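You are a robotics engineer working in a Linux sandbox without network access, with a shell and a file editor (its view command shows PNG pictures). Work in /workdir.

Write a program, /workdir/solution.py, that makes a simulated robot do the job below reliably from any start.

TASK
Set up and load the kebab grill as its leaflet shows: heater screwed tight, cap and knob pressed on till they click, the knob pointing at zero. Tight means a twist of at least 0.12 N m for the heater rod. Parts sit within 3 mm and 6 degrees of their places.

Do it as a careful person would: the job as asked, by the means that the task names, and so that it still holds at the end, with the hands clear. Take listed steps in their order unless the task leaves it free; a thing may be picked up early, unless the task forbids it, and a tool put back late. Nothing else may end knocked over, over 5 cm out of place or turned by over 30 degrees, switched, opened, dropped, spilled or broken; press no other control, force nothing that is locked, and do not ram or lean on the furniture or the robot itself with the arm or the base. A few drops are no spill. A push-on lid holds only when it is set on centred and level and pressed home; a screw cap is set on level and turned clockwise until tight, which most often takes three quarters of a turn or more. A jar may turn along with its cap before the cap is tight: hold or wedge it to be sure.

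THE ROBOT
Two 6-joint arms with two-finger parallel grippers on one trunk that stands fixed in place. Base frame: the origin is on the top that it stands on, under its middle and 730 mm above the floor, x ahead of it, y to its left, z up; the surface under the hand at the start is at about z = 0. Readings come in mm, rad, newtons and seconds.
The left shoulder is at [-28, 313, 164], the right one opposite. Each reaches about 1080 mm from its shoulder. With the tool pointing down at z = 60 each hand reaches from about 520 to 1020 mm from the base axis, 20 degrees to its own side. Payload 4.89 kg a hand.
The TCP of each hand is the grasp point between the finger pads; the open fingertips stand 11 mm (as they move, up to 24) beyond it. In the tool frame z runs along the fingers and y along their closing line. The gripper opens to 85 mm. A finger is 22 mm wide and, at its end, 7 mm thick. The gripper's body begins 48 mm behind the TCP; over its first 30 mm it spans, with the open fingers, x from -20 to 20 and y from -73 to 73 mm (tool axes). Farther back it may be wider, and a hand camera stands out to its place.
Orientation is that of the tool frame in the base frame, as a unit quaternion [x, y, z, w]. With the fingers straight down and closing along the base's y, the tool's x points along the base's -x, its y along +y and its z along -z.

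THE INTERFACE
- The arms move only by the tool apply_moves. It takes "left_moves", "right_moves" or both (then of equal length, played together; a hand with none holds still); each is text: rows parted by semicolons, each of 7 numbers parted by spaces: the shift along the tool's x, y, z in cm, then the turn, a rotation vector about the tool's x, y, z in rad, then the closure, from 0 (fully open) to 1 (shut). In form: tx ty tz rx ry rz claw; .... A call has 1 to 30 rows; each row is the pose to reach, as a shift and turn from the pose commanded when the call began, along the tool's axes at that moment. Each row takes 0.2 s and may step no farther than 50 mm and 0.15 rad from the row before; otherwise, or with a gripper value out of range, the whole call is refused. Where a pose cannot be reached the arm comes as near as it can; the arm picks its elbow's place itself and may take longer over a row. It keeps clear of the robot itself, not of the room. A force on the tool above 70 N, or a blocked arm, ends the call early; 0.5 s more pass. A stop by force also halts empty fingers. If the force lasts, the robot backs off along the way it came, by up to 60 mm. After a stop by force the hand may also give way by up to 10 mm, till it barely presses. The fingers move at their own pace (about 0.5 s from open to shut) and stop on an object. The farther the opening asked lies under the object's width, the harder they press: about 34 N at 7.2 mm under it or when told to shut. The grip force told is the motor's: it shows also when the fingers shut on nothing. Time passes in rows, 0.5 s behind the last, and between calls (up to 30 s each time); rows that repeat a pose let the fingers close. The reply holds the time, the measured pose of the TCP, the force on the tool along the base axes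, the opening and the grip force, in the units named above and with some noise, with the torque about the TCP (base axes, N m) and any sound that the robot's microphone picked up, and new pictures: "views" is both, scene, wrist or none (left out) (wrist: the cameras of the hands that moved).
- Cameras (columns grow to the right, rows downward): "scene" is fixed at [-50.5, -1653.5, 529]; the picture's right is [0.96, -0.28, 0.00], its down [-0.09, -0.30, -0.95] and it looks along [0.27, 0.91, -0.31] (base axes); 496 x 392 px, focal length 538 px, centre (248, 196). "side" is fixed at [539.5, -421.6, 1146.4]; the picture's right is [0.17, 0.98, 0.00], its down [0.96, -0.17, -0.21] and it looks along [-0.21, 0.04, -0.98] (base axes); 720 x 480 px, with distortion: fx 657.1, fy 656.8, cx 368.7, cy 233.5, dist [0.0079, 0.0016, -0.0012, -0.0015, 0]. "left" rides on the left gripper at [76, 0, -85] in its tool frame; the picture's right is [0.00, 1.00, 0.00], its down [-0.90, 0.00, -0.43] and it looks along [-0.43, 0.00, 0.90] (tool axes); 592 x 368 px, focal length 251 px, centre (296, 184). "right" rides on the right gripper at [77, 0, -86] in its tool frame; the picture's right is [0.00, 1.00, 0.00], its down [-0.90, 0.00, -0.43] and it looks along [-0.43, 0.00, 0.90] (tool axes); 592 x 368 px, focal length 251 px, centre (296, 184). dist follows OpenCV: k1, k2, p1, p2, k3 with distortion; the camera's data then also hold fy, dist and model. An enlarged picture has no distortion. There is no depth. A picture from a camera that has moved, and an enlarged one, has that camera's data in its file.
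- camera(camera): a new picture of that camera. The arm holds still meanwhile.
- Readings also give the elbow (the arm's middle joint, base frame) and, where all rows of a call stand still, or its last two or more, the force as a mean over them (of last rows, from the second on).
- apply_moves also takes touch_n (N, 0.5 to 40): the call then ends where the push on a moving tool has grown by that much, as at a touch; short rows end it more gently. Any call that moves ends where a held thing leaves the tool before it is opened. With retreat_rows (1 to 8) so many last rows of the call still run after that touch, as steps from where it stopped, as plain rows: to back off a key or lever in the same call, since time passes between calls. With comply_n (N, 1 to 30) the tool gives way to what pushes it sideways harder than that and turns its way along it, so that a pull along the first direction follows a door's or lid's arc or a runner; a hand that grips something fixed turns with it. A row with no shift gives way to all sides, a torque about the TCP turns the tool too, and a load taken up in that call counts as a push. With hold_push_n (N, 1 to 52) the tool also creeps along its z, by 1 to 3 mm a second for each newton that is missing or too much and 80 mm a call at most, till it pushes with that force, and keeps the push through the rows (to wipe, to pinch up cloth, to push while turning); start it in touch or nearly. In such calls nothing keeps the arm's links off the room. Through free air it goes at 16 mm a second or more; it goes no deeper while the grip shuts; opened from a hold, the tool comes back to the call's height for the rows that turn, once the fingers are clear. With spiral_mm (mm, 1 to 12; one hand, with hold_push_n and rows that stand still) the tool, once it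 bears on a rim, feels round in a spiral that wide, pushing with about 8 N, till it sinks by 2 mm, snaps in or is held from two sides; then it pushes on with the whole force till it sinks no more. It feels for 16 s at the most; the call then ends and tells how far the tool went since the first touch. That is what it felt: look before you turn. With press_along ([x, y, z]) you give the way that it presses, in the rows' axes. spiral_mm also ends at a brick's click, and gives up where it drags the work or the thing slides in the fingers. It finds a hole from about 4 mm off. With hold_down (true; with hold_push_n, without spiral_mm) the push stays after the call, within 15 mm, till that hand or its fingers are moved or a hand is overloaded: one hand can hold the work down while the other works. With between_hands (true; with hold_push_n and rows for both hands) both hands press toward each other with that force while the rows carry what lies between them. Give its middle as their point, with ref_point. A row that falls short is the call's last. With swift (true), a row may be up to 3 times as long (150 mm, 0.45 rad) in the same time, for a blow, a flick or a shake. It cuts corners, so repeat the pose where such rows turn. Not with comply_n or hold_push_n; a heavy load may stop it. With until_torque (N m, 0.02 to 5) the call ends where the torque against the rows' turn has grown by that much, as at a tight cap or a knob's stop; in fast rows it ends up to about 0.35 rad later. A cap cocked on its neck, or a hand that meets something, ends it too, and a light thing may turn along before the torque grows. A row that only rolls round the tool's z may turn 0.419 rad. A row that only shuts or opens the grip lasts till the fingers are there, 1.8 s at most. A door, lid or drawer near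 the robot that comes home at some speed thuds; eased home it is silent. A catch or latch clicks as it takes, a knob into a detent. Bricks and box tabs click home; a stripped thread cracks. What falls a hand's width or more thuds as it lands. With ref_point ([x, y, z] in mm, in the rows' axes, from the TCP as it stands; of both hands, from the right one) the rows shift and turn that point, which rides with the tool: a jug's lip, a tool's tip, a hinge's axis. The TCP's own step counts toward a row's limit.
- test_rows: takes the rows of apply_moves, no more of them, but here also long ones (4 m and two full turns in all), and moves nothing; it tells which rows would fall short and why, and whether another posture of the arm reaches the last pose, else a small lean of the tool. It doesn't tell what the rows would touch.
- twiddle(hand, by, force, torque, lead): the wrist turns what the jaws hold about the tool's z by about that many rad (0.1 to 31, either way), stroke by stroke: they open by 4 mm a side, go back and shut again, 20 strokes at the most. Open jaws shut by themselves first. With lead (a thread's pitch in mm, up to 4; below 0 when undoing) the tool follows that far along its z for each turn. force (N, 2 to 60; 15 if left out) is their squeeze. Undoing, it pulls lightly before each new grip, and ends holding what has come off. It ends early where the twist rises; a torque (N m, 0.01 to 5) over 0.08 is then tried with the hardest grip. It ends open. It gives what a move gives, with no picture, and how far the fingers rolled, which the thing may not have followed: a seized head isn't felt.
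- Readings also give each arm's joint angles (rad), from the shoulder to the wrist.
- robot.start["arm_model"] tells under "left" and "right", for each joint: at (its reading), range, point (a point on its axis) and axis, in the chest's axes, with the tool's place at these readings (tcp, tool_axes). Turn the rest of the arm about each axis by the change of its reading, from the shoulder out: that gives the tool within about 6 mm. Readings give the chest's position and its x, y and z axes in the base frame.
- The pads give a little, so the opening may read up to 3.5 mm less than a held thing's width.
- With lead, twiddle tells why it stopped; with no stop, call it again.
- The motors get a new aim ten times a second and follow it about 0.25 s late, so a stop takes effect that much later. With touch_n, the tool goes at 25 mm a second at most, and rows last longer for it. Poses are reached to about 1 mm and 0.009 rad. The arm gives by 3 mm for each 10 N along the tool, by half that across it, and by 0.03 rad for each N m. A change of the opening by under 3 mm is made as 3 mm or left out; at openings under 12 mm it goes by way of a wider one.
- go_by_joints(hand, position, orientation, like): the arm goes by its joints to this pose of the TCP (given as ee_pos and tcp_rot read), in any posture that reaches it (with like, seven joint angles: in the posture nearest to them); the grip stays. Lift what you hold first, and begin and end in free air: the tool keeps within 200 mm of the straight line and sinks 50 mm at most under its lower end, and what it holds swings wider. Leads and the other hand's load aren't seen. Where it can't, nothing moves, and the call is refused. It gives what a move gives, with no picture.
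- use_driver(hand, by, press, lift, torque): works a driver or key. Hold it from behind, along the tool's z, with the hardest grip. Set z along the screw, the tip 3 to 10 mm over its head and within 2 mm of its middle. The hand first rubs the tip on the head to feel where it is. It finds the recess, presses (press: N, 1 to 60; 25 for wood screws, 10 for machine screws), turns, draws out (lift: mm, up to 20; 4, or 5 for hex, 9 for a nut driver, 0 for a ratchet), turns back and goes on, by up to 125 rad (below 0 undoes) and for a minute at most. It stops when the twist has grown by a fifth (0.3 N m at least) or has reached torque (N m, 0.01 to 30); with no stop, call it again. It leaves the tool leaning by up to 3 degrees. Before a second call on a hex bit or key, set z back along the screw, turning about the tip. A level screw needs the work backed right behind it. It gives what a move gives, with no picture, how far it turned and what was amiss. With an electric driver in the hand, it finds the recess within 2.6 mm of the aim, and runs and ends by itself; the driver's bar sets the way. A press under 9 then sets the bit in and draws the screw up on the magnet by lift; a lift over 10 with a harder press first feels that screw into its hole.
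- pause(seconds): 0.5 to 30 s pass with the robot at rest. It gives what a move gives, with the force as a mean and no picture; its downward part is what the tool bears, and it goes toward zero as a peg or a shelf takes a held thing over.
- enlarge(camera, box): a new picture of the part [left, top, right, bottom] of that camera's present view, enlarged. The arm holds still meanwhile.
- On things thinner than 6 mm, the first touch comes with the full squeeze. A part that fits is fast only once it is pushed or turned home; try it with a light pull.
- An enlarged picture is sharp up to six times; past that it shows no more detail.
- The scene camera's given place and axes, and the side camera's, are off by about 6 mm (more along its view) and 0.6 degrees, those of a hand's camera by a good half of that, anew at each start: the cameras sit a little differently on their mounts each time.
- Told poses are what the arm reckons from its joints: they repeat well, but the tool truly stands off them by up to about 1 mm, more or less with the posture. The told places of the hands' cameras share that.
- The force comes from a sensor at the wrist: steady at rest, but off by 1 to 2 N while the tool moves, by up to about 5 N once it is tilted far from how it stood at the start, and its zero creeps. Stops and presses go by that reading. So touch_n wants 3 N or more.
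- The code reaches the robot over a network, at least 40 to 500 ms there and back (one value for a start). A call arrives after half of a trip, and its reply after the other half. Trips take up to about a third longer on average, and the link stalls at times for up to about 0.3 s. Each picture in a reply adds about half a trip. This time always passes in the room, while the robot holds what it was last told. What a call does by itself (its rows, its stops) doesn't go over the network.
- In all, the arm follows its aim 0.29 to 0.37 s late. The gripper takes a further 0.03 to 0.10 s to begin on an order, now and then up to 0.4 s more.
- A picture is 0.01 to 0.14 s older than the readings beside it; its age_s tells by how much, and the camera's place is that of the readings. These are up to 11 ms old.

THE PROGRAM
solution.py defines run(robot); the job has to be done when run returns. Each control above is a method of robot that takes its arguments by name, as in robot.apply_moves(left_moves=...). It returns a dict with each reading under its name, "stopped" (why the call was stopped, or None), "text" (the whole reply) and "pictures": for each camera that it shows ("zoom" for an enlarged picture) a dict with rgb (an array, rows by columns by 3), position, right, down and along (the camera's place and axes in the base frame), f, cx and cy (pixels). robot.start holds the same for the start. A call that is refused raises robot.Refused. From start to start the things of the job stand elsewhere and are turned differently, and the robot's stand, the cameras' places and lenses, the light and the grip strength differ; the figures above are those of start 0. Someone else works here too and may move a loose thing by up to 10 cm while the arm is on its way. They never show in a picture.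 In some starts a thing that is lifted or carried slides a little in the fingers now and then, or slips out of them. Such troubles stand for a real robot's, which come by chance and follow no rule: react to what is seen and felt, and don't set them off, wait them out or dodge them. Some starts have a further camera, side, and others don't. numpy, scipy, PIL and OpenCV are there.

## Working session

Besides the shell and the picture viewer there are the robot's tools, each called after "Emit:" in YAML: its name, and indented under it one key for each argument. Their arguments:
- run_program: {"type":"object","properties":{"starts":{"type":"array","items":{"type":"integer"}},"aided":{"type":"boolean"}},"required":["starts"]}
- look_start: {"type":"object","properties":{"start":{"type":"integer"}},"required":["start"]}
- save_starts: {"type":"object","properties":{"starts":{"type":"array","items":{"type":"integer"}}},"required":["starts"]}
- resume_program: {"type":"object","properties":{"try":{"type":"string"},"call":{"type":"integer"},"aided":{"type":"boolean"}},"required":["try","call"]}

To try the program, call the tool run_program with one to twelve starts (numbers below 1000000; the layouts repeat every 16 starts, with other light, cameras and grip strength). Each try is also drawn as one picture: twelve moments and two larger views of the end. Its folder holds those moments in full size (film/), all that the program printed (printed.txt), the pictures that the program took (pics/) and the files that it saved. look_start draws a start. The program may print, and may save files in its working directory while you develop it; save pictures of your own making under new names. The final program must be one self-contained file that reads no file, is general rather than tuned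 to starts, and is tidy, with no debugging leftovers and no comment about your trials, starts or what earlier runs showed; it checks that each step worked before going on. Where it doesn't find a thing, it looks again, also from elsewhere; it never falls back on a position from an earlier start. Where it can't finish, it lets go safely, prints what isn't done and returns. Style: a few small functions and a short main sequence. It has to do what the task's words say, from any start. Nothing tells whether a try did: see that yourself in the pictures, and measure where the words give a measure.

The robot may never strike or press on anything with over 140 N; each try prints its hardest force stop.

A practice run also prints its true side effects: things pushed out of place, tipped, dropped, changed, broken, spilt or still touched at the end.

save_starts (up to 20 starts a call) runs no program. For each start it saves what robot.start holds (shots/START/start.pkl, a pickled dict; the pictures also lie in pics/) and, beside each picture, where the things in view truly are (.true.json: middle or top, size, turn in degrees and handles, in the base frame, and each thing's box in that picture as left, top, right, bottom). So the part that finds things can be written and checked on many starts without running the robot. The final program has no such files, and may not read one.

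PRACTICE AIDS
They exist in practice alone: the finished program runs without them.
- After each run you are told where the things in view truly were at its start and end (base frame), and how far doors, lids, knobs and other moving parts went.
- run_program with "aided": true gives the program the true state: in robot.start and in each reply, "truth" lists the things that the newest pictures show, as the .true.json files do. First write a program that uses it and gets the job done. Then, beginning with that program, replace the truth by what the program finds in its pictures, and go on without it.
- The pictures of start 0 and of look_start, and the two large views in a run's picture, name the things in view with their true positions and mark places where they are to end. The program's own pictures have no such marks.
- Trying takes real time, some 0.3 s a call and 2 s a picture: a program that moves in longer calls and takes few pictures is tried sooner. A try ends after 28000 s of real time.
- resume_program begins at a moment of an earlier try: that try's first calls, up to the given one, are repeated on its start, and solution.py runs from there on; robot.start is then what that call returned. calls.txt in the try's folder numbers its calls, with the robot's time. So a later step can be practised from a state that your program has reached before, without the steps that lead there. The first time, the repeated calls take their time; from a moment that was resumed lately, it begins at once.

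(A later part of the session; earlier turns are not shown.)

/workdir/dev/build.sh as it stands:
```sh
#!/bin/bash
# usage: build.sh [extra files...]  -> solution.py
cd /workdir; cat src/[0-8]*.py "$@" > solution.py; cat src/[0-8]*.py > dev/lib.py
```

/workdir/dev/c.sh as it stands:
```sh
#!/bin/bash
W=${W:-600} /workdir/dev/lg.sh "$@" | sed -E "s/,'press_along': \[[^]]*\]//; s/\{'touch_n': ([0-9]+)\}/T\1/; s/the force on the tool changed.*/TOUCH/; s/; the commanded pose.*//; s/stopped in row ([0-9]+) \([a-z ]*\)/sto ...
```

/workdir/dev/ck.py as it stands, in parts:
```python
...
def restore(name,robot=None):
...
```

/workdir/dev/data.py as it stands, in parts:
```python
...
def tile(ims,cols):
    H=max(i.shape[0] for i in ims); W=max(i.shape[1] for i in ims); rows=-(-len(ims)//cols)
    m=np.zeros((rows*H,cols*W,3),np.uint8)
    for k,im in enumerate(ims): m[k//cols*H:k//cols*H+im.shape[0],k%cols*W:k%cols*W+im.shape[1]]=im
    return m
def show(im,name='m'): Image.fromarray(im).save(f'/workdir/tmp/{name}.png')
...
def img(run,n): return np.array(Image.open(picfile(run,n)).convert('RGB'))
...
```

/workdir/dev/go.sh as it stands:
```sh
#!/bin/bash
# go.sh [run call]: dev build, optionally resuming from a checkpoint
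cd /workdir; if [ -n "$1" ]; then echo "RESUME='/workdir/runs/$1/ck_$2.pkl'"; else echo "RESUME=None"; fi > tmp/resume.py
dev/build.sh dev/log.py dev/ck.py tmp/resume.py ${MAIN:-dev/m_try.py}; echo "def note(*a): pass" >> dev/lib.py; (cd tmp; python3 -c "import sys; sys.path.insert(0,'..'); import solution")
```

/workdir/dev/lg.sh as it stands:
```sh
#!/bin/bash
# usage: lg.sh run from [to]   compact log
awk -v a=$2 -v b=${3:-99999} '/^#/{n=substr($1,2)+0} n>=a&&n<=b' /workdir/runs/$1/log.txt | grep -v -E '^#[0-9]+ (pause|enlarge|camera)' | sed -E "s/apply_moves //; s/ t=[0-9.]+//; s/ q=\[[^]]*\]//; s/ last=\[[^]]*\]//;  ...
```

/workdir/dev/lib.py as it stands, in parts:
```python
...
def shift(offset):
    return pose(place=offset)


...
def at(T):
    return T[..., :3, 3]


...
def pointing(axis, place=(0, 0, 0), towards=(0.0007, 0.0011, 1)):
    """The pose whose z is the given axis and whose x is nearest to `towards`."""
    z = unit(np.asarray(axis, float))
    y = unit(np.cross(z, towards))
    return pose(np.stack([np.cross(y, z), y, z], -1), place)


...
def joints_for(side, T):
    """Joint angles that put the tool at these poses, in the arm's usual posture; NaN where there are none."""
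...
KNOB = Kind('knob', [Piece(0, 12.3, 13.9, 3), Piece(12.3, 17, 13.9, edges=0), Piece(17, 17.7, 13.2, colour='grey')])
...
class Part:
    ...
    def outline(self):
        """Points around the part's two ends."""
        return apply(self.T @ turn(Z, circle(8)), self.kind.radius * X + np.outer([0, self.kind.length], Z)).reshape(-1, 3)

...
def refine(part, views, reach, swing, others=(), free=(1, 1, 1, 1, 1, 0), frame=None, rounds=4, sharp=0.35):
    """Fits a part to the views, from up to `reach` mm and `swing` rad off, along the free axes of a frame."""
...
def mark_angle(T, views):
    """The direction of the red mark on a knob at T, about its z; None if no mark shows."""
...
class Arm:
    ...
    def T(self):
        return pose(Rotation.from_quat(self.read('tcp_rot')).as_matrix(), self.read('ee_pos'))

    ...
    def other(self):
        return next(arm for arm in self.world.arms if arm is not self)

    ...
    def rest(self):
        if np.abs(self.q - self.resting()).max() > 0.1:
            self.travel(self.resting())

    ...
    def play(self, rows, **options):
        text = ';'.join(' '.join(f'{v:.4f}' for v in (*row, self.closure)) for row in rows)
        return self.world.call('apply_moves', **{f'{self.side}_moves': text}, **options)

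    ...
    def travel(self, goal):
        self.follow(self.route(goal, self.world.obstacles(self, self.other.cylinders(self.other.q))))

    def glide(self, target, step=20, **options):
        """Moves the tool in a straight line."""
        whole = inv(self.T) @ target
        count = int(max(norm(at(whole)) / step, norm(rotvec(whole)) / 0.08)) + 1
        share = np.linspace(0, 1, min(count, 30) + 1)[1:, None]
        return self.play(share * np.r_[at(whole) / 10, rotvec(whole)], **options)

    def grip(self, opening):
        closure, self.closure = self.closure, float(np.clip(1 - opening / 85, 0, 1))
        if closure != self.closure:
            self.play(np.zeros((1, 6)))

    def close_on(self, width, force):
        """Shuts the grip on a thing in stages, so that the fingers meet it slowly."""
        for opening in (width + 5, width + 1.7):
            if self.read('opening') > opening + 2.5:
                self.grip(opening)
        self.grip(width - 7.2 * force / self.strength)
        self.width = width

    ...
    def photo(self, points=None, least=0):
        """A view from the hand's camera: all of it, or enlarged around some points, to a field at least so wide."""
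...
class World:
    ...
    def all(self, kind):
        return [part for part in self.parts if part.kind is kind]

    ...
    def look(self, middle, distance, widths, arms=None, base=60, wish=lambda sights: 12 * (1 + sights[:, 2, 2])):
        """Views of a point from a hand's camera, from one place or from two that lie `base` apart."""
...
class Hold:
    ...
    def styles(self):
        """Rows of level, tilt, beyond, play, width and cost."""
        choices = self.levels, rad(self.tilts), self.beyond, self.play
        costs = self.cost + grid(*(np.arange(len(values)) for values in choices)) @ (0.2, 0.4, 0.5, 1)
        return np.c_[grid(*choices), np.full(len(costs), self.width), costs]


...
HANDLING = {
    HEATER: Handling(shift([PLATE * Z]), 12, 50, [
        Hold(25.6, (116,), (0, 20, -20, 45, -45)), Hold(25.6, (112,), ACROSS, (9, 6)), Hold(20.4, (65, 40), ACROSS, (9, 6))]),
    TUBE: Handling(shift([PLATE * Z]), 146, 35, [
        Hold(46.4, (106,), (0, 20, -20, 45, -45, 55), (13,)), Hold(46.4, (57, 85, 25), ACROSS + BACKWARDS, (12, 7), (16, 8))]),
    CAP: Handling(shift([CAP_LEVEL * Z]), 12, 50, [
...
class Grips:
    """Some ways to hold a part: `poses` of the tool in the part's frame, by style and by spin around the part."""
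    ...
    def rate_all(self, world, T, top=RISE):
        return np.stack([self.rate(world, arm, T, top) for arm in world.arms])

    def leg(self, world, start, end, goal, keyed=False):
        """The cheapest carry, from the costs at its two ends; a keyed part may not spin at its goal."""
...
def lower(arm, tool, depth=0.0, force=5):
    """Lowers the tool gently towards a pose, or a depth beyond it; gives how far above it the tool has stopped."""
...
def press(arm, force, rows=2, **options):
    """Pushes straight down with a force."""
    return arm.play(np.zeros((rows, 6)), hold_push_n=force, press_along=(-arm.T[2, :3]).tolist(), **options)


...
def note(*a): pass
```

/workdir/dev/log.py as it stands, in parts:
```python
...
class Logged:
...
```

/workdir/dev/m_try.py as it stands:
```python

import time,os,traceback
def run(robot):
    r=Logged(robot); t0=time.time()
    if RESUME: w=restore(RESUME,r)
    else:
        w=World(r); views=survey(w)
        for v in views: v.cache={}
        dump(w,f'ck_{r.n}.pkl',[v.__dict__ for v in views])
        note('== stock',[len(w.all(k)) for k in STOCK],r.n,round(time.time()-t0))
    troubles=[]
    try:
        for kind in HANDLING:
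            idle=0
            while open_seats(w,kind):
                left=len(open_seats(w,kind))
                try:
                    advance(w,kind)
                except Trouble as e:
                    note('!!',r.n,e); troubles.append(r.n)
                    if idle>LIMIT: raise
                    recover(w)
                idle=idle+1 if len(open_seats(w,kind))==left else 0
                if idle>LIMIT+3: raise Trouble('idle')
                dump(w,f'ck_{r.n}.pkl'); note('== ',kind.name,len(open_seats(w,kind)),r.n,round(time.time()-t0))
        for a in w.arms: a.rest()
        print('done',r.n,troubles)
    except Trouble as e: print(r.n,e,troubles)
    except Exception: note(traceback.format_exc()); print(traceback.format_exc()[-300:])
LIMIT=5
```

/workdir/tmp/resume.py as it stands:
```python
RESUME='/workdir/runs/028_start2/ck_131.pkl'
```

```bash
cd /workdir; dev/c.sh 033_start2 24 | grep -v -E '^#[0-9]+ (left|right)  rows=([5-9]|[1-3][0-9]) '; grep -c heard runs/033_start2/log.txt
```

```text
  hand 0.4 [0.58,0.2,0.04] [-0.1,-0.01,0.01] *
  hand 0.4 [0.34,0.17,0.32] [-0.2,0.47,0.02] 
line_up knob grill 0.39 [0.84,-0.12,0.0]
#26 left T8 rows=3 p=[236.7,-388.5,78.3] F=[0.3,-0.6,-0.4] M=[0.1,0.02,-0.01] o=27.6 g=51.4
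#27 left T8 rows=1 p=[236.9,-390.3,78.4] F=[0.4,-0.5,-0.3] M=[0.07,0.03,-0.02] o=27.6 g=51.4
#28 left T8 rows=1 p=[237.4,-389.5,78.3] F=[0.1,-0.4,-0.5] M=[0.04,-0.01,-0.01] o=27.6 g=51.8
tool [237.13,-389.18,61.39]
#29 left T5 rows=10 p=[237.9,-389.0,70.0] F=[0.3,-0.5,0.5] M=[0.08,0.04,-0.03] o=27.6 g=51.5 | stop7: TOUCH
gap 8.61
#30 left {'hold_push_n': 10} rows=6 p=[237.8,-388.8,69.8] F=[-0.3,2.0,10.3] M=[0.08,0.07,-0.03] o=27.6 g=52.1
gap 10 [0.67,0.38,8.41]
#31 left {'hold_push_n': 20} rows=6 p=[236.9,-388.8,67.7] F=[-4.1,6.8,21.1] M=[0.12,0.3,-0.09] o=27.6 g=52.3
gap 20 [-0.23,0.38,6.31]
#32 left {'hold_push_n': 30} rows=6 p=[237.6,-388.2,65.7] F=[-3.4,9.0,28.5] M=[0.16,0.34,-0.11] o=27.6 g=51.3
gap 30 [0.47,0.98,4.31]
#33 left {'hold_push_n': 40} rows=6 p=[237.3,-387.8,54.8] F=[-6.4,14.6,34.1] M=[0.17,-0.1,0.04] o=27.6 g=50.4
gap 40 [0.17,1.38,-6.59]
#34 left {'hold_push_n': 48} rows=6 p=[237.2,-387.9,54.7] F=[-10.0,17.8,48.8] M=[0.19,0.05,-0.11] o=27.6 g=50.1
gap 48 [0.07,1.28,-6.69]
#35 left {'hold_push_n': 2} rows=2 p=[237.5,-388.2,55.4] F=[-2.9,5.4,13.3] M=[0.1,0.04,-0.14] o=27.6 g=49.4
gap [0.37,0.98,-5.99]
#38 left {'until_torque': 0.15} rows=4 p=[238.0,-388.6,57.0] F=[2.5,1.8,7.4] M=[0.27,0.09,-0.09] o=27.6 g=49.3 | stop4: the torque grew by the amount asked
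#39 left {'until_torque': 0.15} rows=4 p=[237.7,-388.5,56.8] F=[1.6,-1.2,4.3] M=[0.08,-0.06,-0.02] o=27.6 g=49.6
#40 left T4 rows=5 p=[237.3,-388.1,58.6] F=[0.2,-0.4,-0.9] M=[0.06,0.0,-0.01] o=27.6 g=49.4
#41 left  rows=1 p=[237.6,-388.5,56.9] F=[1.8,2.2,0.3] M=[0.1,0.02,0.01] o=27.6 g=49.8
#42 left  rows=1 p=[236.2,-388.5,57.1] F=[-2.2,-0.3,0.1] M=[0.09,0.07,-0.05] o=43.5 g=0.1
confirm knob 0.66 [-0.23,-0.84,-2.61] [2.33,-0.46,0.0]
mark 16.68
#46 left  rows=1 p=[237.4,-388.9,116.6] F=[0.7,-0.7,-0.5] M=[0.06,0.08,-0.06] o=85.1 g=0.1
0
```

```bash
cd /workdir/dev; cat > _a.py <<'E'
from why import *
run='033_start2'
show(tile([cv2.resize(img(run,n),None,fx=0.85,fy=0.85) for n in (25,37,45,48,53,58)],3))
E
python3 _a.py;  grep -E '^#(29|3[0-4]) ' ../runs/033_start2/log.txt | cut -c60-400 | sed -E 's/ M=.*\|//'
```

```text
3 1.82 0.01 -0.00 0.00 0.78] t=387.0 p=[237.9, -389.0, 70.0] q=[1.13, 0.84, 1.15, 2.13, 1.35, 2.18] F=[0.3, -0.5, 0.5] stopped in row 7 (left hand): the force on the tool changed by as much as was asked; the commanded pose now lies on the row's line, as far along as the tool got
.25730011680186887, -0.00483207731323701, 0.9663194611113779]} rows=6 last=[0.00 0.00 0.00 0.00 0.00 0.00 0.78] t=389.1 p=[237.8, -388.8, 69.8] q=[1.13, 0.84, 1.16, 2.14, 1.35, 2.18] F=[-0.3, 2.0, 10.3] 
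.2626503300434023, -0.003112880945307525, 0.9648860627557597]} rows=6 last=[0.00 0.00 0.00 0.00 0.00 0.00 0.78] t=391.2 p=[236.9, -388.8, 67.7] q=[1.13, 0.84, 1.16, 2.14, 1.34, 2.17] F=[-4.1, 6.8, 21.1] 
.26516368542690727, -0.006562030506035044, 0.9641810824147391]} rows=6 last=[0.00 0.00 0.00 0.00 0.00 0.00 0.78] t=393.3 p=[237.6, -388.2, 65.7] q=[1.12, 0.84, 1.17, 2.15, 1.34, 2.17] F=[-3.4, 9.0, 28.5] 
.26857801351455346, -0.004319619889440893, 0.9632482502141319]} rows=6 last=[0.00 0.00 0.00 0.00 0.00 0.00 0.78] t=395.4 p=[237.3, -387.8, 54.8] q=[1.13, 0.85, 1.18, 2.18, 1.35, 2.17] F=[-6.4, 14.6, 34.1] 
.25944414112263736, 0.0036278621412386275, 0.9657513014505448]} rows=6 last=[0.00 0.00 0.00 0.00 0.00 0.00 0.78] t=397.5 p=[237.2, -387.9, 54.7] q=[1.13, 0.85, 1.18, 2.19, 1.35, 2.17] F=[-10.0, 17.8, 48.8] 
```

View /workdir/tmp/m.png

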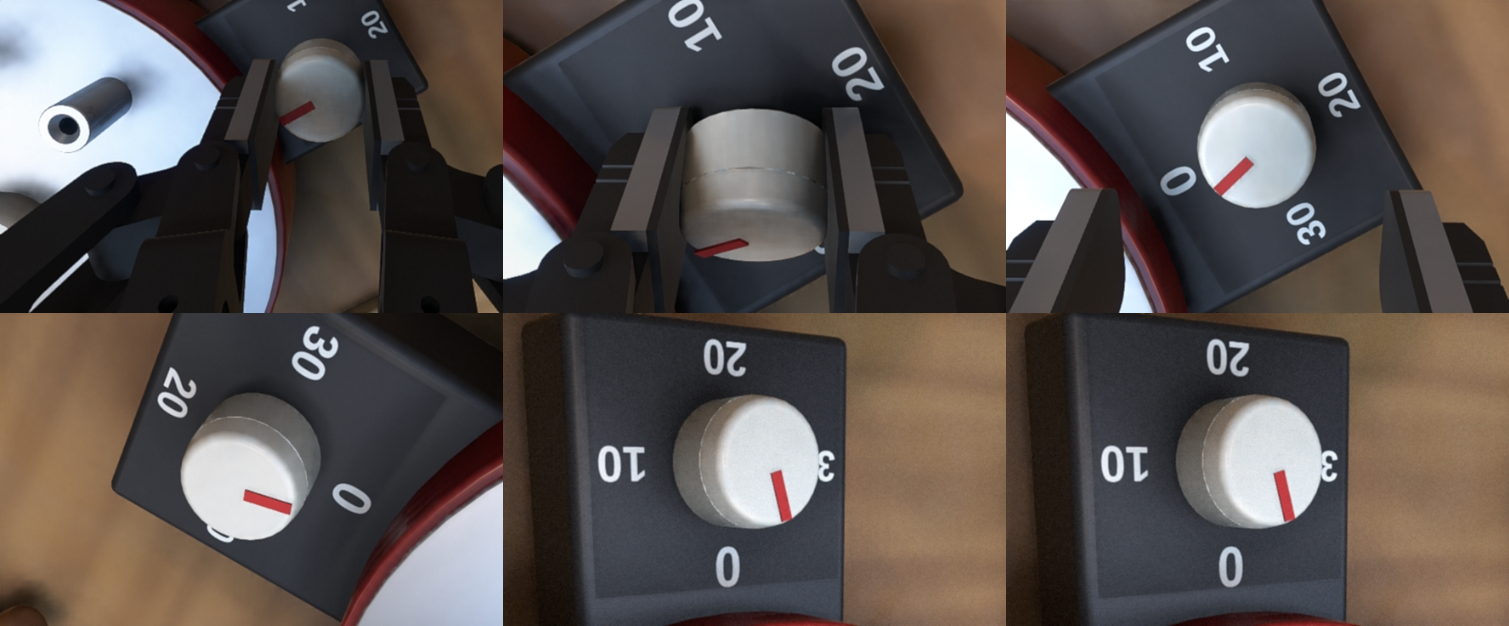

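```bash
cd /workdir; tail -1 runs/033_start2/calls.txt; cat > dev/m_x.py <<'E'

import time,os,traceback
def run(robot):
    r=Logged(robot); w=restore(RESUME,r)
    try:
        for a in w.arms: a.closure=0
        k=w.all(KNOB)[0]; seat=HANDLING[KNOB].seats[0]; k.T=w.grill.T@seat
        views=w.look(k.middle,200,[130]); fit=refine(k,views,4,0.03,free=(1,1,1,0.3,0.3,0),rounds=6); note('knob',fit.score,at(fit.T)-at(k.T),np.degrees(mark_angle(fit.T,views)))
        k.T=pointing(Z,at(fit.T),X)
        g=Grips(HANDLING[KNOB].holds[0].styles()[:1]); c=g.rate_all(w,k.T); leg=g.leg(w,c,c,k.T); arm=leg.arm; arm.other.rest()
        arm.grip(0); tool=k.T@leg.grip; tool[2,3]=k.T[2,3]+18.7+24
        arm.travel(joints_for(arm.side,shift(40*Z)@tool)); arm.glide(shift(10*Z)@tool,5)
        note('gap',lower(arm,tool,3))
        for force in (10,20,30,40,48):
            press(arm,force,6); note('gap',force,at(arm.T)-at(tool))
        press(arm,2); note('gap',at(arm.T)-at(tool))
        arm.glide(shift(40*Z)@tool,8); arm.grip(44)
        view=arm.photo(k.outline(),100); note('mark',np.degrees(mark_angle(k.T,[view])))
        arm.glide(shift(2*Z)@k.T@leg.grip,2,touch_n=4); arm.close_on(28,30)
        here=arm.T; arm.glide(shift(4*Z)@here,1,touch_n=4); arm.glide(here)
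        arm.play(np.outer(np.arange(1,11)*0.025,np.eye(6)[5]),until_torque=0.15)
        arm.grip(44); arm.glide(shift(40*Z)@tool,8)
        view=arm.photo(k.outline(),100); note('mark',np.degrees(mark_angle(k.T,[view])))
        views=w.look(k.middle,200,[130]); fit=refine(k,views,4,0.03,free=(1,1,1,0.3,0.3,0),rounds=6); note('knob',fit.score,at(fit.T)-at(w.grill.T@seat),np.degrees(mark_angle(fit.T,views)))
        print(r.n)
    except Exception: print(traceback.format_exc()[-400:])
E
MAIN=dev/m_x.py dev/go.sh 028_start2 131
```

```text
189 448.1 s enlarge
```

Emit:
resume_program:
  try: "033_start2"
  call: 189

```text
start 2: the program ran to its end; ended at 531 s after 40 calls; force stops 0; side effects: none; picture: runs/034_start2/film.png
truly, at the start (base frame, mm): grill base middle [343.0, -395.0, 38.0], turned -90.0 degrees; drip cup middle [527.0, -42.0, 9.0], turned -68.0 degrees; lamb skewer middle [403.0, -654.0, 15.0], turned -58.0 degrees; drip cup middle [318.0, -211.0, 19.0], turned 171.0 degrees; lamb skewer middle [352.0, -853.0, 15.0], turned 175.0 degrees; drip cup middle [163.0, -201.0, 9.0], turned -67.0 degrees; lamb skewer middle [227.0, -607.0, 29.0], turned 75.0 degrees; drip cup middle [73.0, -84.0, 9.0], turned 143.0 degrees; lamb skewer middle [148.0, -593.0, 15.0], turned -30.0 degrees; drip cup middle [237.0, -82.0, 19.0], turned 90.0 degrees; lamb skewer middle [401.0, -609.0, 15.0], turned -71.0 degrees; drip cup middle [444.0, 95.0, 9.0], turned 4.0 degrees; lamb skewer middle [153.0, -752.0, 15.0], turned -143.0 degrees; drip cup middle [181.0, 15.0, 14.0], turned 4.0 degrees; lamb skewer middle [163.0, -819.0, 15.0], turned 59.0 degrees; drip cup middle [313.0, -11.0, 19.0], turned 90.0 degrees
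truly, at the end (base frame, mm): grill base middle [343.0, -395.0, 38.0], turned -90.0 degrees; drip cup middle [527.0, -42.0, 9.0], turned -68.0 degrees; lamb skewer middle [403.0, -654.0, 15.0], turned -58.0 degrees; drip cup middle [318.0, -211.0, 19.0], turned 171.0 degrees; lamb skewer middle [352.0, -853.0, 15.0], turned 175.0 degrees; drip cup middle [163.0, -201.0, 9.0], turned -67.0 degrees; lamb skewer middle [227.0, -607.0, 29.0], turned 75.0 degrees; drip cup middle [73.0, -84.0, 9.0], turned 143.0 degrees; lamb skewer middle [148.0, -593.0, 15.0], turned -30.0 degrees; drip cup middle [237.0, -82.0, 19.0], turned 90.0 degrees; lamb skewer middle [401.0, -609.0, 15.0], turned -71.0 degrees; drip cup middle [444.0, 95.0, 9.0], turned 4.0 degrees; lamb skewer middle [153.0, -752.0, 15.0], turned -143.0 degrees; drip cup middle [181.0, 15.0, 14.0], turned 4.0 degrees; lamb skewer middle [163.0, -819.0, 15.0], turned 59.0 degrees; drip cup middle [313.0, -11.0, 19.0], turned 90.0 degrees
40
```

```bash
cd /workdir; dev/c.sh 034_start2 0 | grep -v -E '^#[0-9]+ (left|right)  rows=([5-9]|[1-3][0-9]) '; grep -c heard runs/034_start2/log.txt
```

```text
knob 0.89 [-0.2,-1.52,-0.41] 15.78
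#8 left  rows=1 p=[195.3,298.3,657.7] F=[0.6,0.3,-0.7] M=[0.01,0.07,0.01] o=0.0 g=43.0
#12 left T5 rows=7 p=[233.1,-396.3,73.8] F=[-0.1,0.8,3.7] M=[0.08,0.02,0.01] o=0.0 g=42.6
gap -0.99
#13 left {'hold_push_n': 10} rows=6 p=[233.2,-396.3,73.7] F=[-0.4,2.8,9.6] M=[0.14,0.09,0.0] o=0.0 g=42.9
gap 10 [0.5,0.29,-1.09]
#14 left {'hold_push_n': 20} rows=6 p=[232.4,-396.5,71.1] F=[-4.9,5.5,20.6] M=[0.23,0.12,0.01] o=0.0 g=42.4
gap 20 [-0.3,0.09,-3.69]
#15 left {'hold_push_n': 30} rows=6 p=[232.0,-395.9,70.3] F=[-6.9,10.3,28.9] M=[0.22,0.01,0.03] o=0.0 g=42.7 | heard: snap
gap 30 [-0.7,0.69,-4.49]
#16 left {'hold_push_n': 40} rows=6 p=[232.0,-395.9,70.2] F=[-7.1,12.3,39.5] M=[0.26,0.05,0.05] o=0.0 g=43.1
gap 40 [-0.7,0.69,-4.59]
#17 left {'hold_push_n': 48} rows=6 p=[232.0,-396.0,70.1] F=[-8.0,14.8,48.8] M=[0.39,0.07,0.05] o=0.0 g=43.0
gap 48 [-0.7,0.59,-4.69]
#18 left {'hold_push_n': 2} rows=2 p=[232.1,-396.1,70.4] F=[-4.0,4.1,13.6] M=[0.1,0.01,0.03] o=0.0 g=43.2
gap [-0.6,0.49,-4.39]
#20 left  rows=1 p=[233.6,-396.5,108.0] F=[0.4,0.2,-0.7] M=[-0.01,0.05,-0.02] o=44.5 g=0.0
mark 14.66
#23 left T4 rows=24 p=[233.2,-396.8,61.5] F=[0.1,-0.3,-0.2] M=[0.06,0.01,0.01] o=44.5 g=0.0
#24 left  rows=1 p=[233.1,-396.9,61.4] F=[-0.2,-0.2,0.1] M=[0.07,-0.03,0.01] o=33.2 g=0.1
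#25 left  rows=1 p=[233.1,-396.9,61.5] F=[0.6,-0.1,0.0] M=[0.06,0.02,0.0] o=29.3 g=0.1
#26 left  rows=1 p=[233.7,-396.3,61.6] F=[2.6,-1.5,-0.7] M=[0.09,-0.07,0.01] o=27.6 g=34.4
#27 left T4 rows=4 p=[233.6,-396.0,61.4] F=[0.3,1.2,-0.4] M=[0.11,-0.04,-0.02] o=27.6 g=34.4 | stop4: TOUCH
#28 left  rows=1 p=[233.6,-396.1,61.4] F=[0.9,3.8,0.0] M=[0.11,-0.05,0.03] o=27.6 g=33.9
#29 left {'until_torque': 0.15} rows=10 p=[233.4,-396.2,61.4] F=[0.9,3.8,-0.4] M=[0.03,-0.01,0.03] o=27.6 g=34.4
#30 left  rows=1 p=[233.0,-396.7,61.5] F=[0.1,0.1,-0.3] M=[0.02,0.0,0.0] o=44.5 g=0.0
mark -0.38
#34 left  rows=1 p=[232.9,-396.8,114.8] F=[0.1,0.1,-0.8] M=[0.01,0.0,-0.03] o=85.1 g=0.0
knob 0.81 [-0.17,-0.65,-1.95] 0.18
1
```

```bash
cd /workdir/dev; grep -h '^confirm' ../runs/027_start*/log.txt | grep -v cup | sed 's/, /,/g; s/confirm //' | sort | tr '\n' ';'; echo; grep -h '^confirm cup' ../runs/027_start*/log.txt | awk '{print $3}' | sort -n | tr '\n' ' '; echo; grep -E '^(inspect|leg|relay|!!)' ../runs/027_start5/log.txt | tail -13 | cut -c1-150; grep -E '^#(117[0-9]|118[01]) apply' ../runs/027_start5/log.txt | sed -E 's/ last=\[[^]]*\]//; s/, /,/g; s/ F=.* o=/ o=/' | tail -5
```

```text
cap 0.43 [0.24,0.03,1.64] [0.72,0.17,0.0];cap 0.51 [-0.24,0.24,1.3] [0.64,-0.15,-0.0];cap 0.53 [-0.07,-0.09,1.57] [0.43,0.14,0.0];cap 0.59 [0.38,-0.68,1.43] [1.21,0.85,-0.0];heater 0.42 [0.61,0.29,0.13] [-0.23,0.06,-0.0];heater 0.5 [0.06,0.15,0.86] [0.09,-0.04,-0.0];heater 0.51 [0.35,0.94,0.09] [0.29,0.04,-0.0];heater 0.53 [0.74,0.34,0.5] [-0.11,-0.12,0.0];knob 0.34 [-0.49,-0.29,-6.12] [4.48,-4.1,0.0];skewer 0.16 [-0.04,-0.09,0.0] [-2.86,-0.54,0.0];skewer 0.17 [-0.71,0.14,-0.0] [2.02,0.98,0.0];skewer 0.2 [-0.5,-0.04,-0.0] [-3.29,-0.01,0.0];skewer 0.25 [-0.25,0.14,0.0] [-3.42,0.53,0.0];skewer 0.27 [-0.0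,0.32,0.0] [1.75,1.78,0.0];skewer 0.27 [-0.26,-0.29,-0.0] [-0.32,-0.55,0.0];skewer 0.27 [-0.43,-0.28,0.0] [-2.32,-0.7,-0.0];skewer 0.29 [-0.33,0.1,0.0] [-2.46,1.31,-0.0];skewer 0.29 [-0.41,0.22,0.0] [-1.06,3.06,-0.0];skewer 0.29 [0.1,0.27,0.0] [0.72,2.63,-0.0];skewer 0.29 [0.46,-0.13,0.0] [-3.06,-0.94,-0.0];skewer 0.3 [-0.15,-0.01,-0.0] [1.22,-2.83,-0.0];skewer 0.3 [-0.17,-0.58,0.0] [-0.82,-0.87,0.0];skewer 0.3 [-0.26,0.12,0.0] [-0.0,2.38,0.0];skewer 0.3 [-0.34,0.25,-0.0] [-2.14,1.0,0.0];skewer 0.3 [0.22,0.12,0.0] [-1.23,-0.48,-0.0];skewer 0.3 [0.25,-0.35,0.0] [0.05,-2.87,-0.0];skewer 0.32 [0.49,-0.19,0.0] [-0.54,-0.2,0.0];skewer 0.33 [0.06,-0.15,0.0] [1.65,0.34,0.0];skewer 0.34 [-0.05,0.13,-0.0] [0.75,2.88,-0.0];skewer 0.34 [0.13,0.05,0.0] [-0.12,2.73,0.0];skewer 0.35 [0.41,-0.21,0.0] [-0.4,-2.89,-0.0];skewer 0.37 [0.21,0.1,-0.0] [-3.31,0.86,-0.0];skewer 0.42 [0.06,0.16,-0.0] [-4.04,-0.44,-0.0];tube 0.4 [-0.1,0.25,1.3] [-0.3,-0.1,0.0];tube 0.43 [-0.37,0.17,1.53] [-0.1,-0.13,-0.0];tube 0.48 [0.13,0.41,1.18] [-0.08,-0.26,-0.0];tube 0.49 [-0.02,0.18,0.81] [-0.3,-0.18,0.0];
0.24 0.26 0.27 0.27 0.27 0.28 0.28 0.29 0.3 0.3 0.3 0.31 0.31 0.31 0.32 0.32 0.32 0.32 0.32 0.33 0.33 0.34 0.35 0.35 0.36 0.36 0.36 0.38 0.38 0.39 0.41 0.41 
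leg 3.56 right [-0.64, 0.0, -0.77] 30.0
!! 1181 no free way for the right arm
!! 1181 no free way for the right arm
!! 1181 no free way for the right arm
!! 1181 no free way for the right arm
!! 1181 no free way for the right arm
inspect skewer [368.78, -940.49, 44.5] [-1.0, 0.02, -0.09] 0.34 moved 2.07
leg 3.66 right [-0.64, 0.0, -0.77] 30.0
!! 1190 no free way for the right arm
inspect skewer [368.38, -941.85, 33.62] [-1.0, 0.02, 0.0] 0.45 moved 3.24
leg inf left [0.64, 0.0, -0.77] 30.0
relay 11.21 right [-1.0, 0.0, -0.0] [564.62, 130.12, 14.6] [-0.5, -0.87, 0.0]
!! 1199 no free way for the right arm
#1175 apply_moves right {'touch_n': 8} rows=1 t=2577.2 p=[309.0,-359.6,253.4] q=[0.19,-0.27,2.07,1.29,2.1,2.41] o=15.7 g=30.7 | 
#1176 apply_moves right {'touch_n': 3} rows=23 t=2581.7 p=[308.2,-359.1,219.8] q=[0.19,-0.24,2.14,1.39,2.1,2.41] o=15.7 g=31.1 | stopped in row 19 (right hand): the force on the tool changed by as much as was asked; the commanded pose now lies on the row's line,as far along as the tool got
#1177 apply_moves right  rows=1 t=2582.9 p=[308.2,-359.1,219.8] q=[0.19,-0.24,2.14,1.38,2.1,2.41] o=30.4 g=0.1 | 
#1178 apply_moves right  rows=6 t=2585.0 p=[307.8,-358.9,279.5] q=[0.19,-0.28,2.01,1.22,2.1,2.41] o=30.4 g=0.0 | 
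#1181 apply_moves right  rows=1 t=2588.2 p=[307.8,-358.9,279.5] q=[0.19,-0.28,2.0,1.22,2.1,2.41] o=85.1 g=0.1 | 
```

```bash
cd /workdir; ls; ls dev src runs; wc -l src/*; cat dev/build.sh dev/go.sh
```

```text
dev
pics
runs
shots
solution.py
src
start0
tmp
dev:
__pycache__
_a.py
body.py
build.sh
c.sh
ck.py
data.py
ex.py
fits.py
go.sh
grips.py
hands.py
kin.py
lg.sh
lib.py
log.py
m_collect.py
m_stock.py
m_survey.py
m_try.py
m_x.py
mont.py
st.py
why.py

runs:
003_start12
004_start12
005_start0
006_start12
007_start0
007_start12
007_start15
007_start4
008_start15
009_start0
009_start15
010_start1
010_start2
010_start3
010_start7
011_start0
011_start10
011_start11
011_start12
011_start13
011_start14
011_start15
011_start4
011_start5
011_start6
011_start8
011_start9
012_start0
012_start12
012_start5
012_start7
013_start0
013_start5
014_start0
014_start12
014_start7
015_start13
015_start15
016_start0
017_start0
018_start0
019_start0
019_start2
019_start5
019_start9
020_start2
021_start2
022_start2
023_start2
024_start2
025_start2
026_start2
027_start0
027_start2
027_start5
027_start9
028_start12
028_start2
029_start2
030_start0
031_start5
032_start2
033_start2
034_start2

src:
10_base.py
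20_view.py
30_see.py
35_detect.py
40_arm.py
50_world.py
55_survey.py
60_plan.py
70_hand.py
80_steps.py
  180 src/10_base.py
  102 src/20_view.py
  263 src/30_see.py
   70 src/35_detect.py
  218 src/40_arm.py
  180 src/50_world.py
   67 src/55_survey.py
  164 src/60_plan.py
  182 src/70_hand.py
  207 src/80_steps.py
 1633 total
#!/bin/bash
# usage: build.sh [extra files...]  -> solution.py
cd /workdir; cat src/[0-8]*.py "$@" > solution.py; cat src/[0-8]*.py > dev/lib.py
#!/bin/bash
# go.sh [run call]: dev build, optionally resuming from a checkpoint
cd /workdir; if [ -n "$1" ]; then echo "RESUME='/workdir/runs/$1/ck_$2.pkl'"; else echo "RESUME=None"; fi > tmp/resume.py
dev/build.sh dev/log.py dev/ck.py tmp/resume.py ${MAIN:-dev/m_try.py}; echo "def note(*a): pass" >> dev/lib.py; (cd tmp; python3 -c "import sys; sys.path.insert(0,'..'); import solution")
```

```bash
cd /workdir; cat src/10_base.py src/20_view.py
```

```text
"""Sets up and loads the kebab grill: heater, glass tube, cap, drip cups, skewers, knob.

Lengths are in mm, angles in rad, and a pose is a 4 x 4 matrix (or a stack of them) in the base frame.
"""
from dataclasses import dataclass, replace
from itertools import product

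import cv2
import numpy as np
from scipy import ndimage
from scipy.optimize import least_squares
from scipy.spatial.transform import Rotation

cv2.setNumThreads(1)
X, Y, Z = np.eye(3)
rad, norm, inv = np.radians, np.linalg.norm, np.linalg.inv
rng = np.random.default_rng(0)


class Trouble(Exception):
    """A step did not work, but may be tried again."""


# ---------------------------------------------------------------- geometry

def pose(axes=np.eye(3), place=(0, 0, 0)):
    axes, place = np.asarray(axes, float), np.asarray(place, float)
    T = np.zeros(np.broadcast_shapes(axes.shape[:-2], place.shape[:-1]) + (4, 4))
    T[..., :3, :3], T[..., :3, 3], T[..., 3, 3] = axes, place, 1
    return T


def shift(offset):
    return pose(place=offset)


def turn(axis, angle=1.0):
    vector = np.asarray(angle, float)[..., None] * axis
    return pose(Rotation.from_rotvec(vector.reshape(-1, 3)).as_matrix().reshape(vector.shape + (3,)))


def at(T):
    return T[..., :3, 3]


def axis_of(T):
    return T[..., :3, 2]


def apply(T, points):
    return points @ np.swapaxes(T[..., :3, :3], -1, -2) + T[..., None, :3, 3]


def dot(a, b):
    return (a * b).sum(-1)


def unit(v):
    return v / (norm(v, axis=-1, keepdims=True) + 1e-9)


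def pointing(axis, place=(0, 0, 0), towards=(0.0007, 0.0011, 1)):
    """The pose whose z is the given axis and whose x is nearest to `towards`."""
    z = unit(np.asarray(axis, float))
    y = unit(np.cross(z, towards))
    return pose(np.stack([np.cross(y, z), y, z], -1), place)


def rotvec(T):
    return Rotation.from_matrix(T[..., :3, :3]).as_rotvec()


def grid(*ranges):
    return np.stack(np.meshgrid(*ranges, indexing='ij'), -1).reshape(-1, len(ranges))


def circle(n):
    return np.arange(n) * 2 * np.pi / n


def cylinder(start, end, radius):
    return np.r_[start, end, radius]


def cylinder_distance(points, cylinders):
    """Distance from each point to the nearest of the solid cylinders."""
    start, end, radius = cylinders[:, :3], cylinders[:, 3:6], cylinders[:, 6]
    middle, axis, half = (start + end) / 2, unit(end - start), norm(end - start, axis=1) / 2
    along = points @ axis.T - dot(middle, axis)
    squared = dot(points, points)[..., None] - 2 * points @ middle.T + dot(middle, middle) - along ** 2
    a, r = np.abs(along) - half, np.sqrt(np.maximum(squared, 0)) - radius
    return np.where((a > 0) & (r > 0), np.sqrt(a * a + r * r), np.maximum(a, r)).min(-1)


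# ---------------------------------------------------------------- the robot's body

MIRROR = {'right': np.array([1, 1, 1]), 'left': np.array([1, -1, 1])}
SHOULDER = np.array([60, -420, 164.0])
UPPER, FORE, SIDEWAYS, WRIST, TOOL = 425, 392, 134, 100, 242
LIMITS = np.array([[-2.9, 2.9], [-1.6, 1.9], [0.25, 2.8], [-1.1, 4.7], [0.2, 2.9], [-2.9, 2.9]])
MAST = np.array([cylinder((12, 0, 0), (12, 0, 100), 48), cylinder((75, 0, 105), (-85, 0, 105), 32),
                 cylinder((14, 0, 110), (-180, 0, 860), 22), cylinder((-170, -130, 860), (-170, 130, 860), 90)])
FEET = np.array([cylinder(SHOULDER * m * (1, 1, 0), SHOULDER * m - 76 * Z, 102) for m in MIRROR.values()])
CAMERA = pose([[0, -0.903, -0.43], [1, 0, 0], [0, -0.43, 0.903]], (77, 0, -86))
DOWN = turn(Y, np.pi)


def skeleton(side, q):
    """The arm's links as (start, end, radius), from the foot to the flange, and the tool's pose."""
    yaw, lean, bend, pitch, tilt, roll = np.moveaxis(np.asarray(q, float)[..., None], -2, 0)
    ahead = np.cos(yaw) * X + np.sin(yaw) * Y
    side_way = np.cross(Z, ahead)

    def leaning(angle):
        return np.sin(angle) * ahead + np.cos(angle) * Z

    base = SHOULDER + 0 * ahead
    elbow = base + UPPER * leaning(lean)
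    wrist = elbow + FORE * leaning(lean + bend)
    link = leaning(lean + bend - pitch + np.pi / 2)
    z = side_way * np.cos(tilt) - leaning(lean + bend - pitch) * np.sin(tilt)
    x = -link * np.cos(roll) - np.cross(z, link) * np.sin(roll)
    knee = wrist + SIDEWAYS * side_way
    head = knee + WRIST * link
    links = [(base - 164 * Z, base + 10 * Z, 70), (base + 50 * side_way, base + 150 * side_way, 66),
             (base + 138 * side_way, elbow + 138 * side_way, 54), (elbow + 150 * side_way, elbow + 10 * side_way, 68),
             (elbow + 7 * side_way, wrist + 7 * side_way, 48), (wrist - 20 * side_way, knee, 48),
             (knee - 22 * link, head, 48), (head - 22 * z, head + 85 * z, 46)]
    m = MIRROR[side]
    tool = pose(np.stack([x * m, np.cross(z * m, x * m), z * m], -1), (head + TOOL * z) * m)
    return [(a * m, b * m, r) for a, b, r in links], tool


def joints_for(side, T):
    """Joint angles that put the tool at these poses, in the arm's usual posture; NaN where there are none."""
    m = MIRROR[side]
    x, z = T[..., :3, 0] * m, axis_of(T) * m
    head = at(T) * m - TOOL * z - SHOULDER
    with np.errstate(invalid='ignore', divide='ignore'):
        yaw = np.arctan2(head[..., 1], head[..., 0]) - np.arcsin(SIDEWAYS / np.hypot(head[..., 0], head[..., 1]))
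        ahead = np.cos(yaw)[..., None] * X + np.sin(yaw)[..., None] * Y
        link = unit(np.cross(z, np.cross(Z, ahead)))
        out, up = dot(head - WRIST * link, ahead), dot(head - WRIST * link, Z)
        bend = np.arccos((out ** 2 + up ** 2 - UPPER ** 2 - FORE ** 2) / (2 * UPPER * FORE))
        lean = np.arctan2(out, up) - np.arctan2(FORE * np.sin(bend), UPPER + FORE * np.cos(bend))
        q = np.stack([yaw, lean, bend, lean + bend - np.arctan2(-link[..., 2], dot(link, ahead)),
                      np.arccos(dot(z, np.cross(Z, ahead))), np.arctan2(-dot(x, np.cross(z, link)), -dot(x, link))], -1)
    q = (q - LIMITS.mean(1) + np.pi) % (2 * np.pi) - np.pi + LIMITS.mean(1)
    return np.where(((q >= LIMITS[:, 0]) & (q <= LIMITS[:, 1])).all(-1, keepdims=True), q, np.nan)


def fingertip(opening):
    """How far the fingertips stand beyond the TCP."""
    return 24 - 13 * (np.minimum(opening, 85) / 85) ** 2.5


def hand_spheres(opening):
    """Spheres (x, y, z, radius) that cover the gripper and its camera, in the tool's frame."""
    y, tip = opening / 2, fingertip(opening)
    outer = np.array([0, 53 + 11 * opening / 85, -62 - 24 * opening / 85, 16])
    finger = [(x, y + 3.3, tip - z, 3.5) for x in (-7.5, 0, 7.5) for z in (3.5, 11, 19, 28)]
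    finger += [(x, y + 8, tip - z, 5.5) for x in (-3, 3) for z in (11, 20, 29)]
    finger += [(x, y + out, tip - z, 12) for x in (-6, 6) for out, z in ((10, 43), (22, 50))]
    finger += [outer, (outer + (0, y + 22, tip - 50, 20)) / 2, (0, 15 + y / 3, -62, 21), (0, 27, -85, 21)]
    body = [(0, 0, -122, 44), (-44, 0, -94, 22), (-44, 0, -110, 22), (81, 0, -100, 24), (55, 0, -118, 12)]
    return np.vstack([finger, np.multiply(finger, (1, -1, 1, 1)), body])


def link_spheres(links):
    """Spheres along the moving links: their centres, radii and link numbers."""
    spheres = [(a + (b - a) * t, r, k) for k, ((a, b, r), n) in enumerate(zip(links, (0, 3, 8, 3, 9, 4, 3, 4)))
               for t in np.linspace(0, 1, n)]
    centres, radii, numbers = zip(*spheres)
    return np.stack(centres, -2), np.array(radii, float), np.array(numbers)


def segment_distance(points, start, end):
    span = (end - start)[..., None, :]
    offset = points - start[..., None, :]
    return norm(offset - np.clip(dot(offset, span) / dot(span, span), 0, 1)[..., None] * span, axis=-1)


# ---------------------------------------------------------------- pictures

class View:
    """A picture with its camera's pose; `hidden` marks the pixels that are not to be looked at."""

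    def __init__(self, picture, arm, robot_spheres):
        axes = Rotation.from_matrix(np.stack([picture[k] for k in ('right', 'down', 'along')], -1)).as_matrix()
        self.told = pose(axes, picture['position'])
        self.side, self.T = arm.side, self.told @ arm.mount
        self.f, self.centre = picture['f'], np.array([picture['cx'], picture['cy']]) - 0.5
        self.rgb, self.robot = picture['rgb'], robot_spheres
        self.hide(())

    def hide(self, parts):
        """Marks the robot and these parts as hidden."""
        self.hidden, self.cache = np.zeros(self.rgb.shape[:2], np.uint8), {}
        for *centre, radius in np.vstack([self.robot] + [part.spheres() + (0, 0, 0, 3) for part in parts]):
            outline = apply(pointing(centre - at(self.T), centre) @ turn(Z, circle(12)), radius * X[None])[:, 0]
            if self.depth(outline).min() > 5:
                cv2.fillConvexPoly(self.hidden, self.project(outline).round().astype(np.int32), 1)

    def depth(self, points):
        return (points - at(self.T)) @ axis_of(self.T)

    def project(self, points):
        local = (points - at(self.T)) @ self.T[:3, :3]
        return self.centre + self.f * local[..., :2] / np.maximum(local[..., 2:], 1)

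    def ray(self, pixels):
        """The lines of sight through these pixels, one unit deep."""
        return (pixels - self.centre) / self.f @ self.T[:3, :2].T + axis_of(self.T)


def sample(image, pixels, outside=0):
    """The image's values at these pixels, of any shape."""
    flat = np.asarray(pixels, np.float32).reshape(-1, 2)
    rows = np.resize(flat, (-(-len(flat) // 1024), 1024, 2))
    values = cv2.remap(image, rows, None, cv2.INTER_LINEAR, borderValue=(outside,) * 4)
    return values.reshape(rows.shape[0] * 1024, -1)[:len(flat)].reshape(pixels.shape[:-1] + image.shape[2:])


def stereo(a, b, middle, near, far):
    """Surface points around `middle`, between two depths, from two views that were taken side by side."""
    if (at(b.T) - at(a.T)) @ a.T[:3, 0] < 0:
        a, b = b, a
    base = at(b.T) - at(a.T)
    axes = pointing(base, towards=axis_of(a.T))[:3, :3] @ [[0, 0, 1], [0, -1, 0], [1, 0, 0]]
    least = int(a.f * norm(base) / far)
    count = (int(a.f * norm(base) / near) - least) // 16 * 16 + 16
    local = (middle - at(a.T)) @ axes
    height, width = a.hidden.shape
    pixels = grid(np.arange(height) - height / 2, np.arange(-count, width) - width / 2)[:, ::-1].reshape(height, -1, 2)
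    rays = (pixels / a.f + local[:2] / local[2]) @ axes[:, :2].T + axes[:, 2]
    seen = [view.project(at(view.T) + 1000 * (rays - offset / a.f * axes[:, 0])) for view, offset in ((a, 0), (b, least))]
    images = [cv2.GaussianBlur(sample(view.rgb, p), (0, 0), 0.8) for view, p in zip((a, b), seen)]
    matcher = cv2.StereoSGBM_create(0, count, 5, P1=600, P2=4000, disp12MaxDiff=1, preFilterCap=31, uniquenessRatio=10,
                                    speckleWindowSize=200, speckleRange=1, mode=cv2.STEREO_SGBM_MODE_SGBM_3WAY)
    disparity = matcher.compute(*images) / 16
    points = at(a.T) + rays * (a.f * norm(base) / (np.maximum(disparity, 1) + least))[..., None]
    good = (disparity > 1) & (disparity < count - 2)
    for view in (a, b):
        good &= sample(view.hidden, view.project(points), 1) == 0
    return points[good]


def levelled(points):
    """Surface points, raised or lowered so that the table's top among them lies at zero."""
    plan = np.c_[points[:, :2] - points[:, :2].mean(0), np.ones(len(points))]
    low = np.abs(points[:, 2]) < 25
    plane = np.r_[0, 0, np.percentile(points[low, 2], 35)]
    for tolerance in (8, 5, 3, 2, 2):
        near = np.abs(points[:, 2] - plan @ plane) < tolerance
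        plane = np.linalg.lstsq(plan[near], points[near, 2], rcond=None)[0]
    return points - np.outer(plan @ plane, Z)


def agreement(points, view, surface):
    """For each point: 1 if the surface seen from a view passes through it, -1 if it lies beyond it, else 0."""
    depths = np.full(np.add(view.hidden.shape, 4) // 2, np.nan)
    rows, columns = depths.shape

    def cells(p):
        return tuple(np.clip(view.project(p) / 2 + 1, 0, (columns - 1, rows - 1)).astype(int).T[::-1])

    np.fmin.at(depths, cells(surface), view.depth(surface))
    depths[[0, -1]] = depths[:, [0, -1]] = np.nan
    gap = depths[cells(points)] - view.depth(points)
    return (np.abs(gap) < 14).astype(int) - (gap > 22)


def height_map(points, corner, shape, cell, share, least):
    """The height under which a share of each cell's points lie; NaN for cells with too few."""
    cells = np.round((points[:, :2] - corner) / cell).astype(int)
    inside = ((cells >= 0) & (cells < shape)).all(1)
    numbers, z = np.ravel_multi_index(cells[inside].T, shape), points[inside, 2]
    order = np.lexsort((z, numbers))
    numbers, first, count = np.unique(numbers[order], return_index=True, return_counts=True)
    heights = np.full(shape, np.nan)
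    heights.flat[numbers[count >= least]] = z[order][first + (share * (count - 1)).astype(int)][count >= least]
    return heights
```

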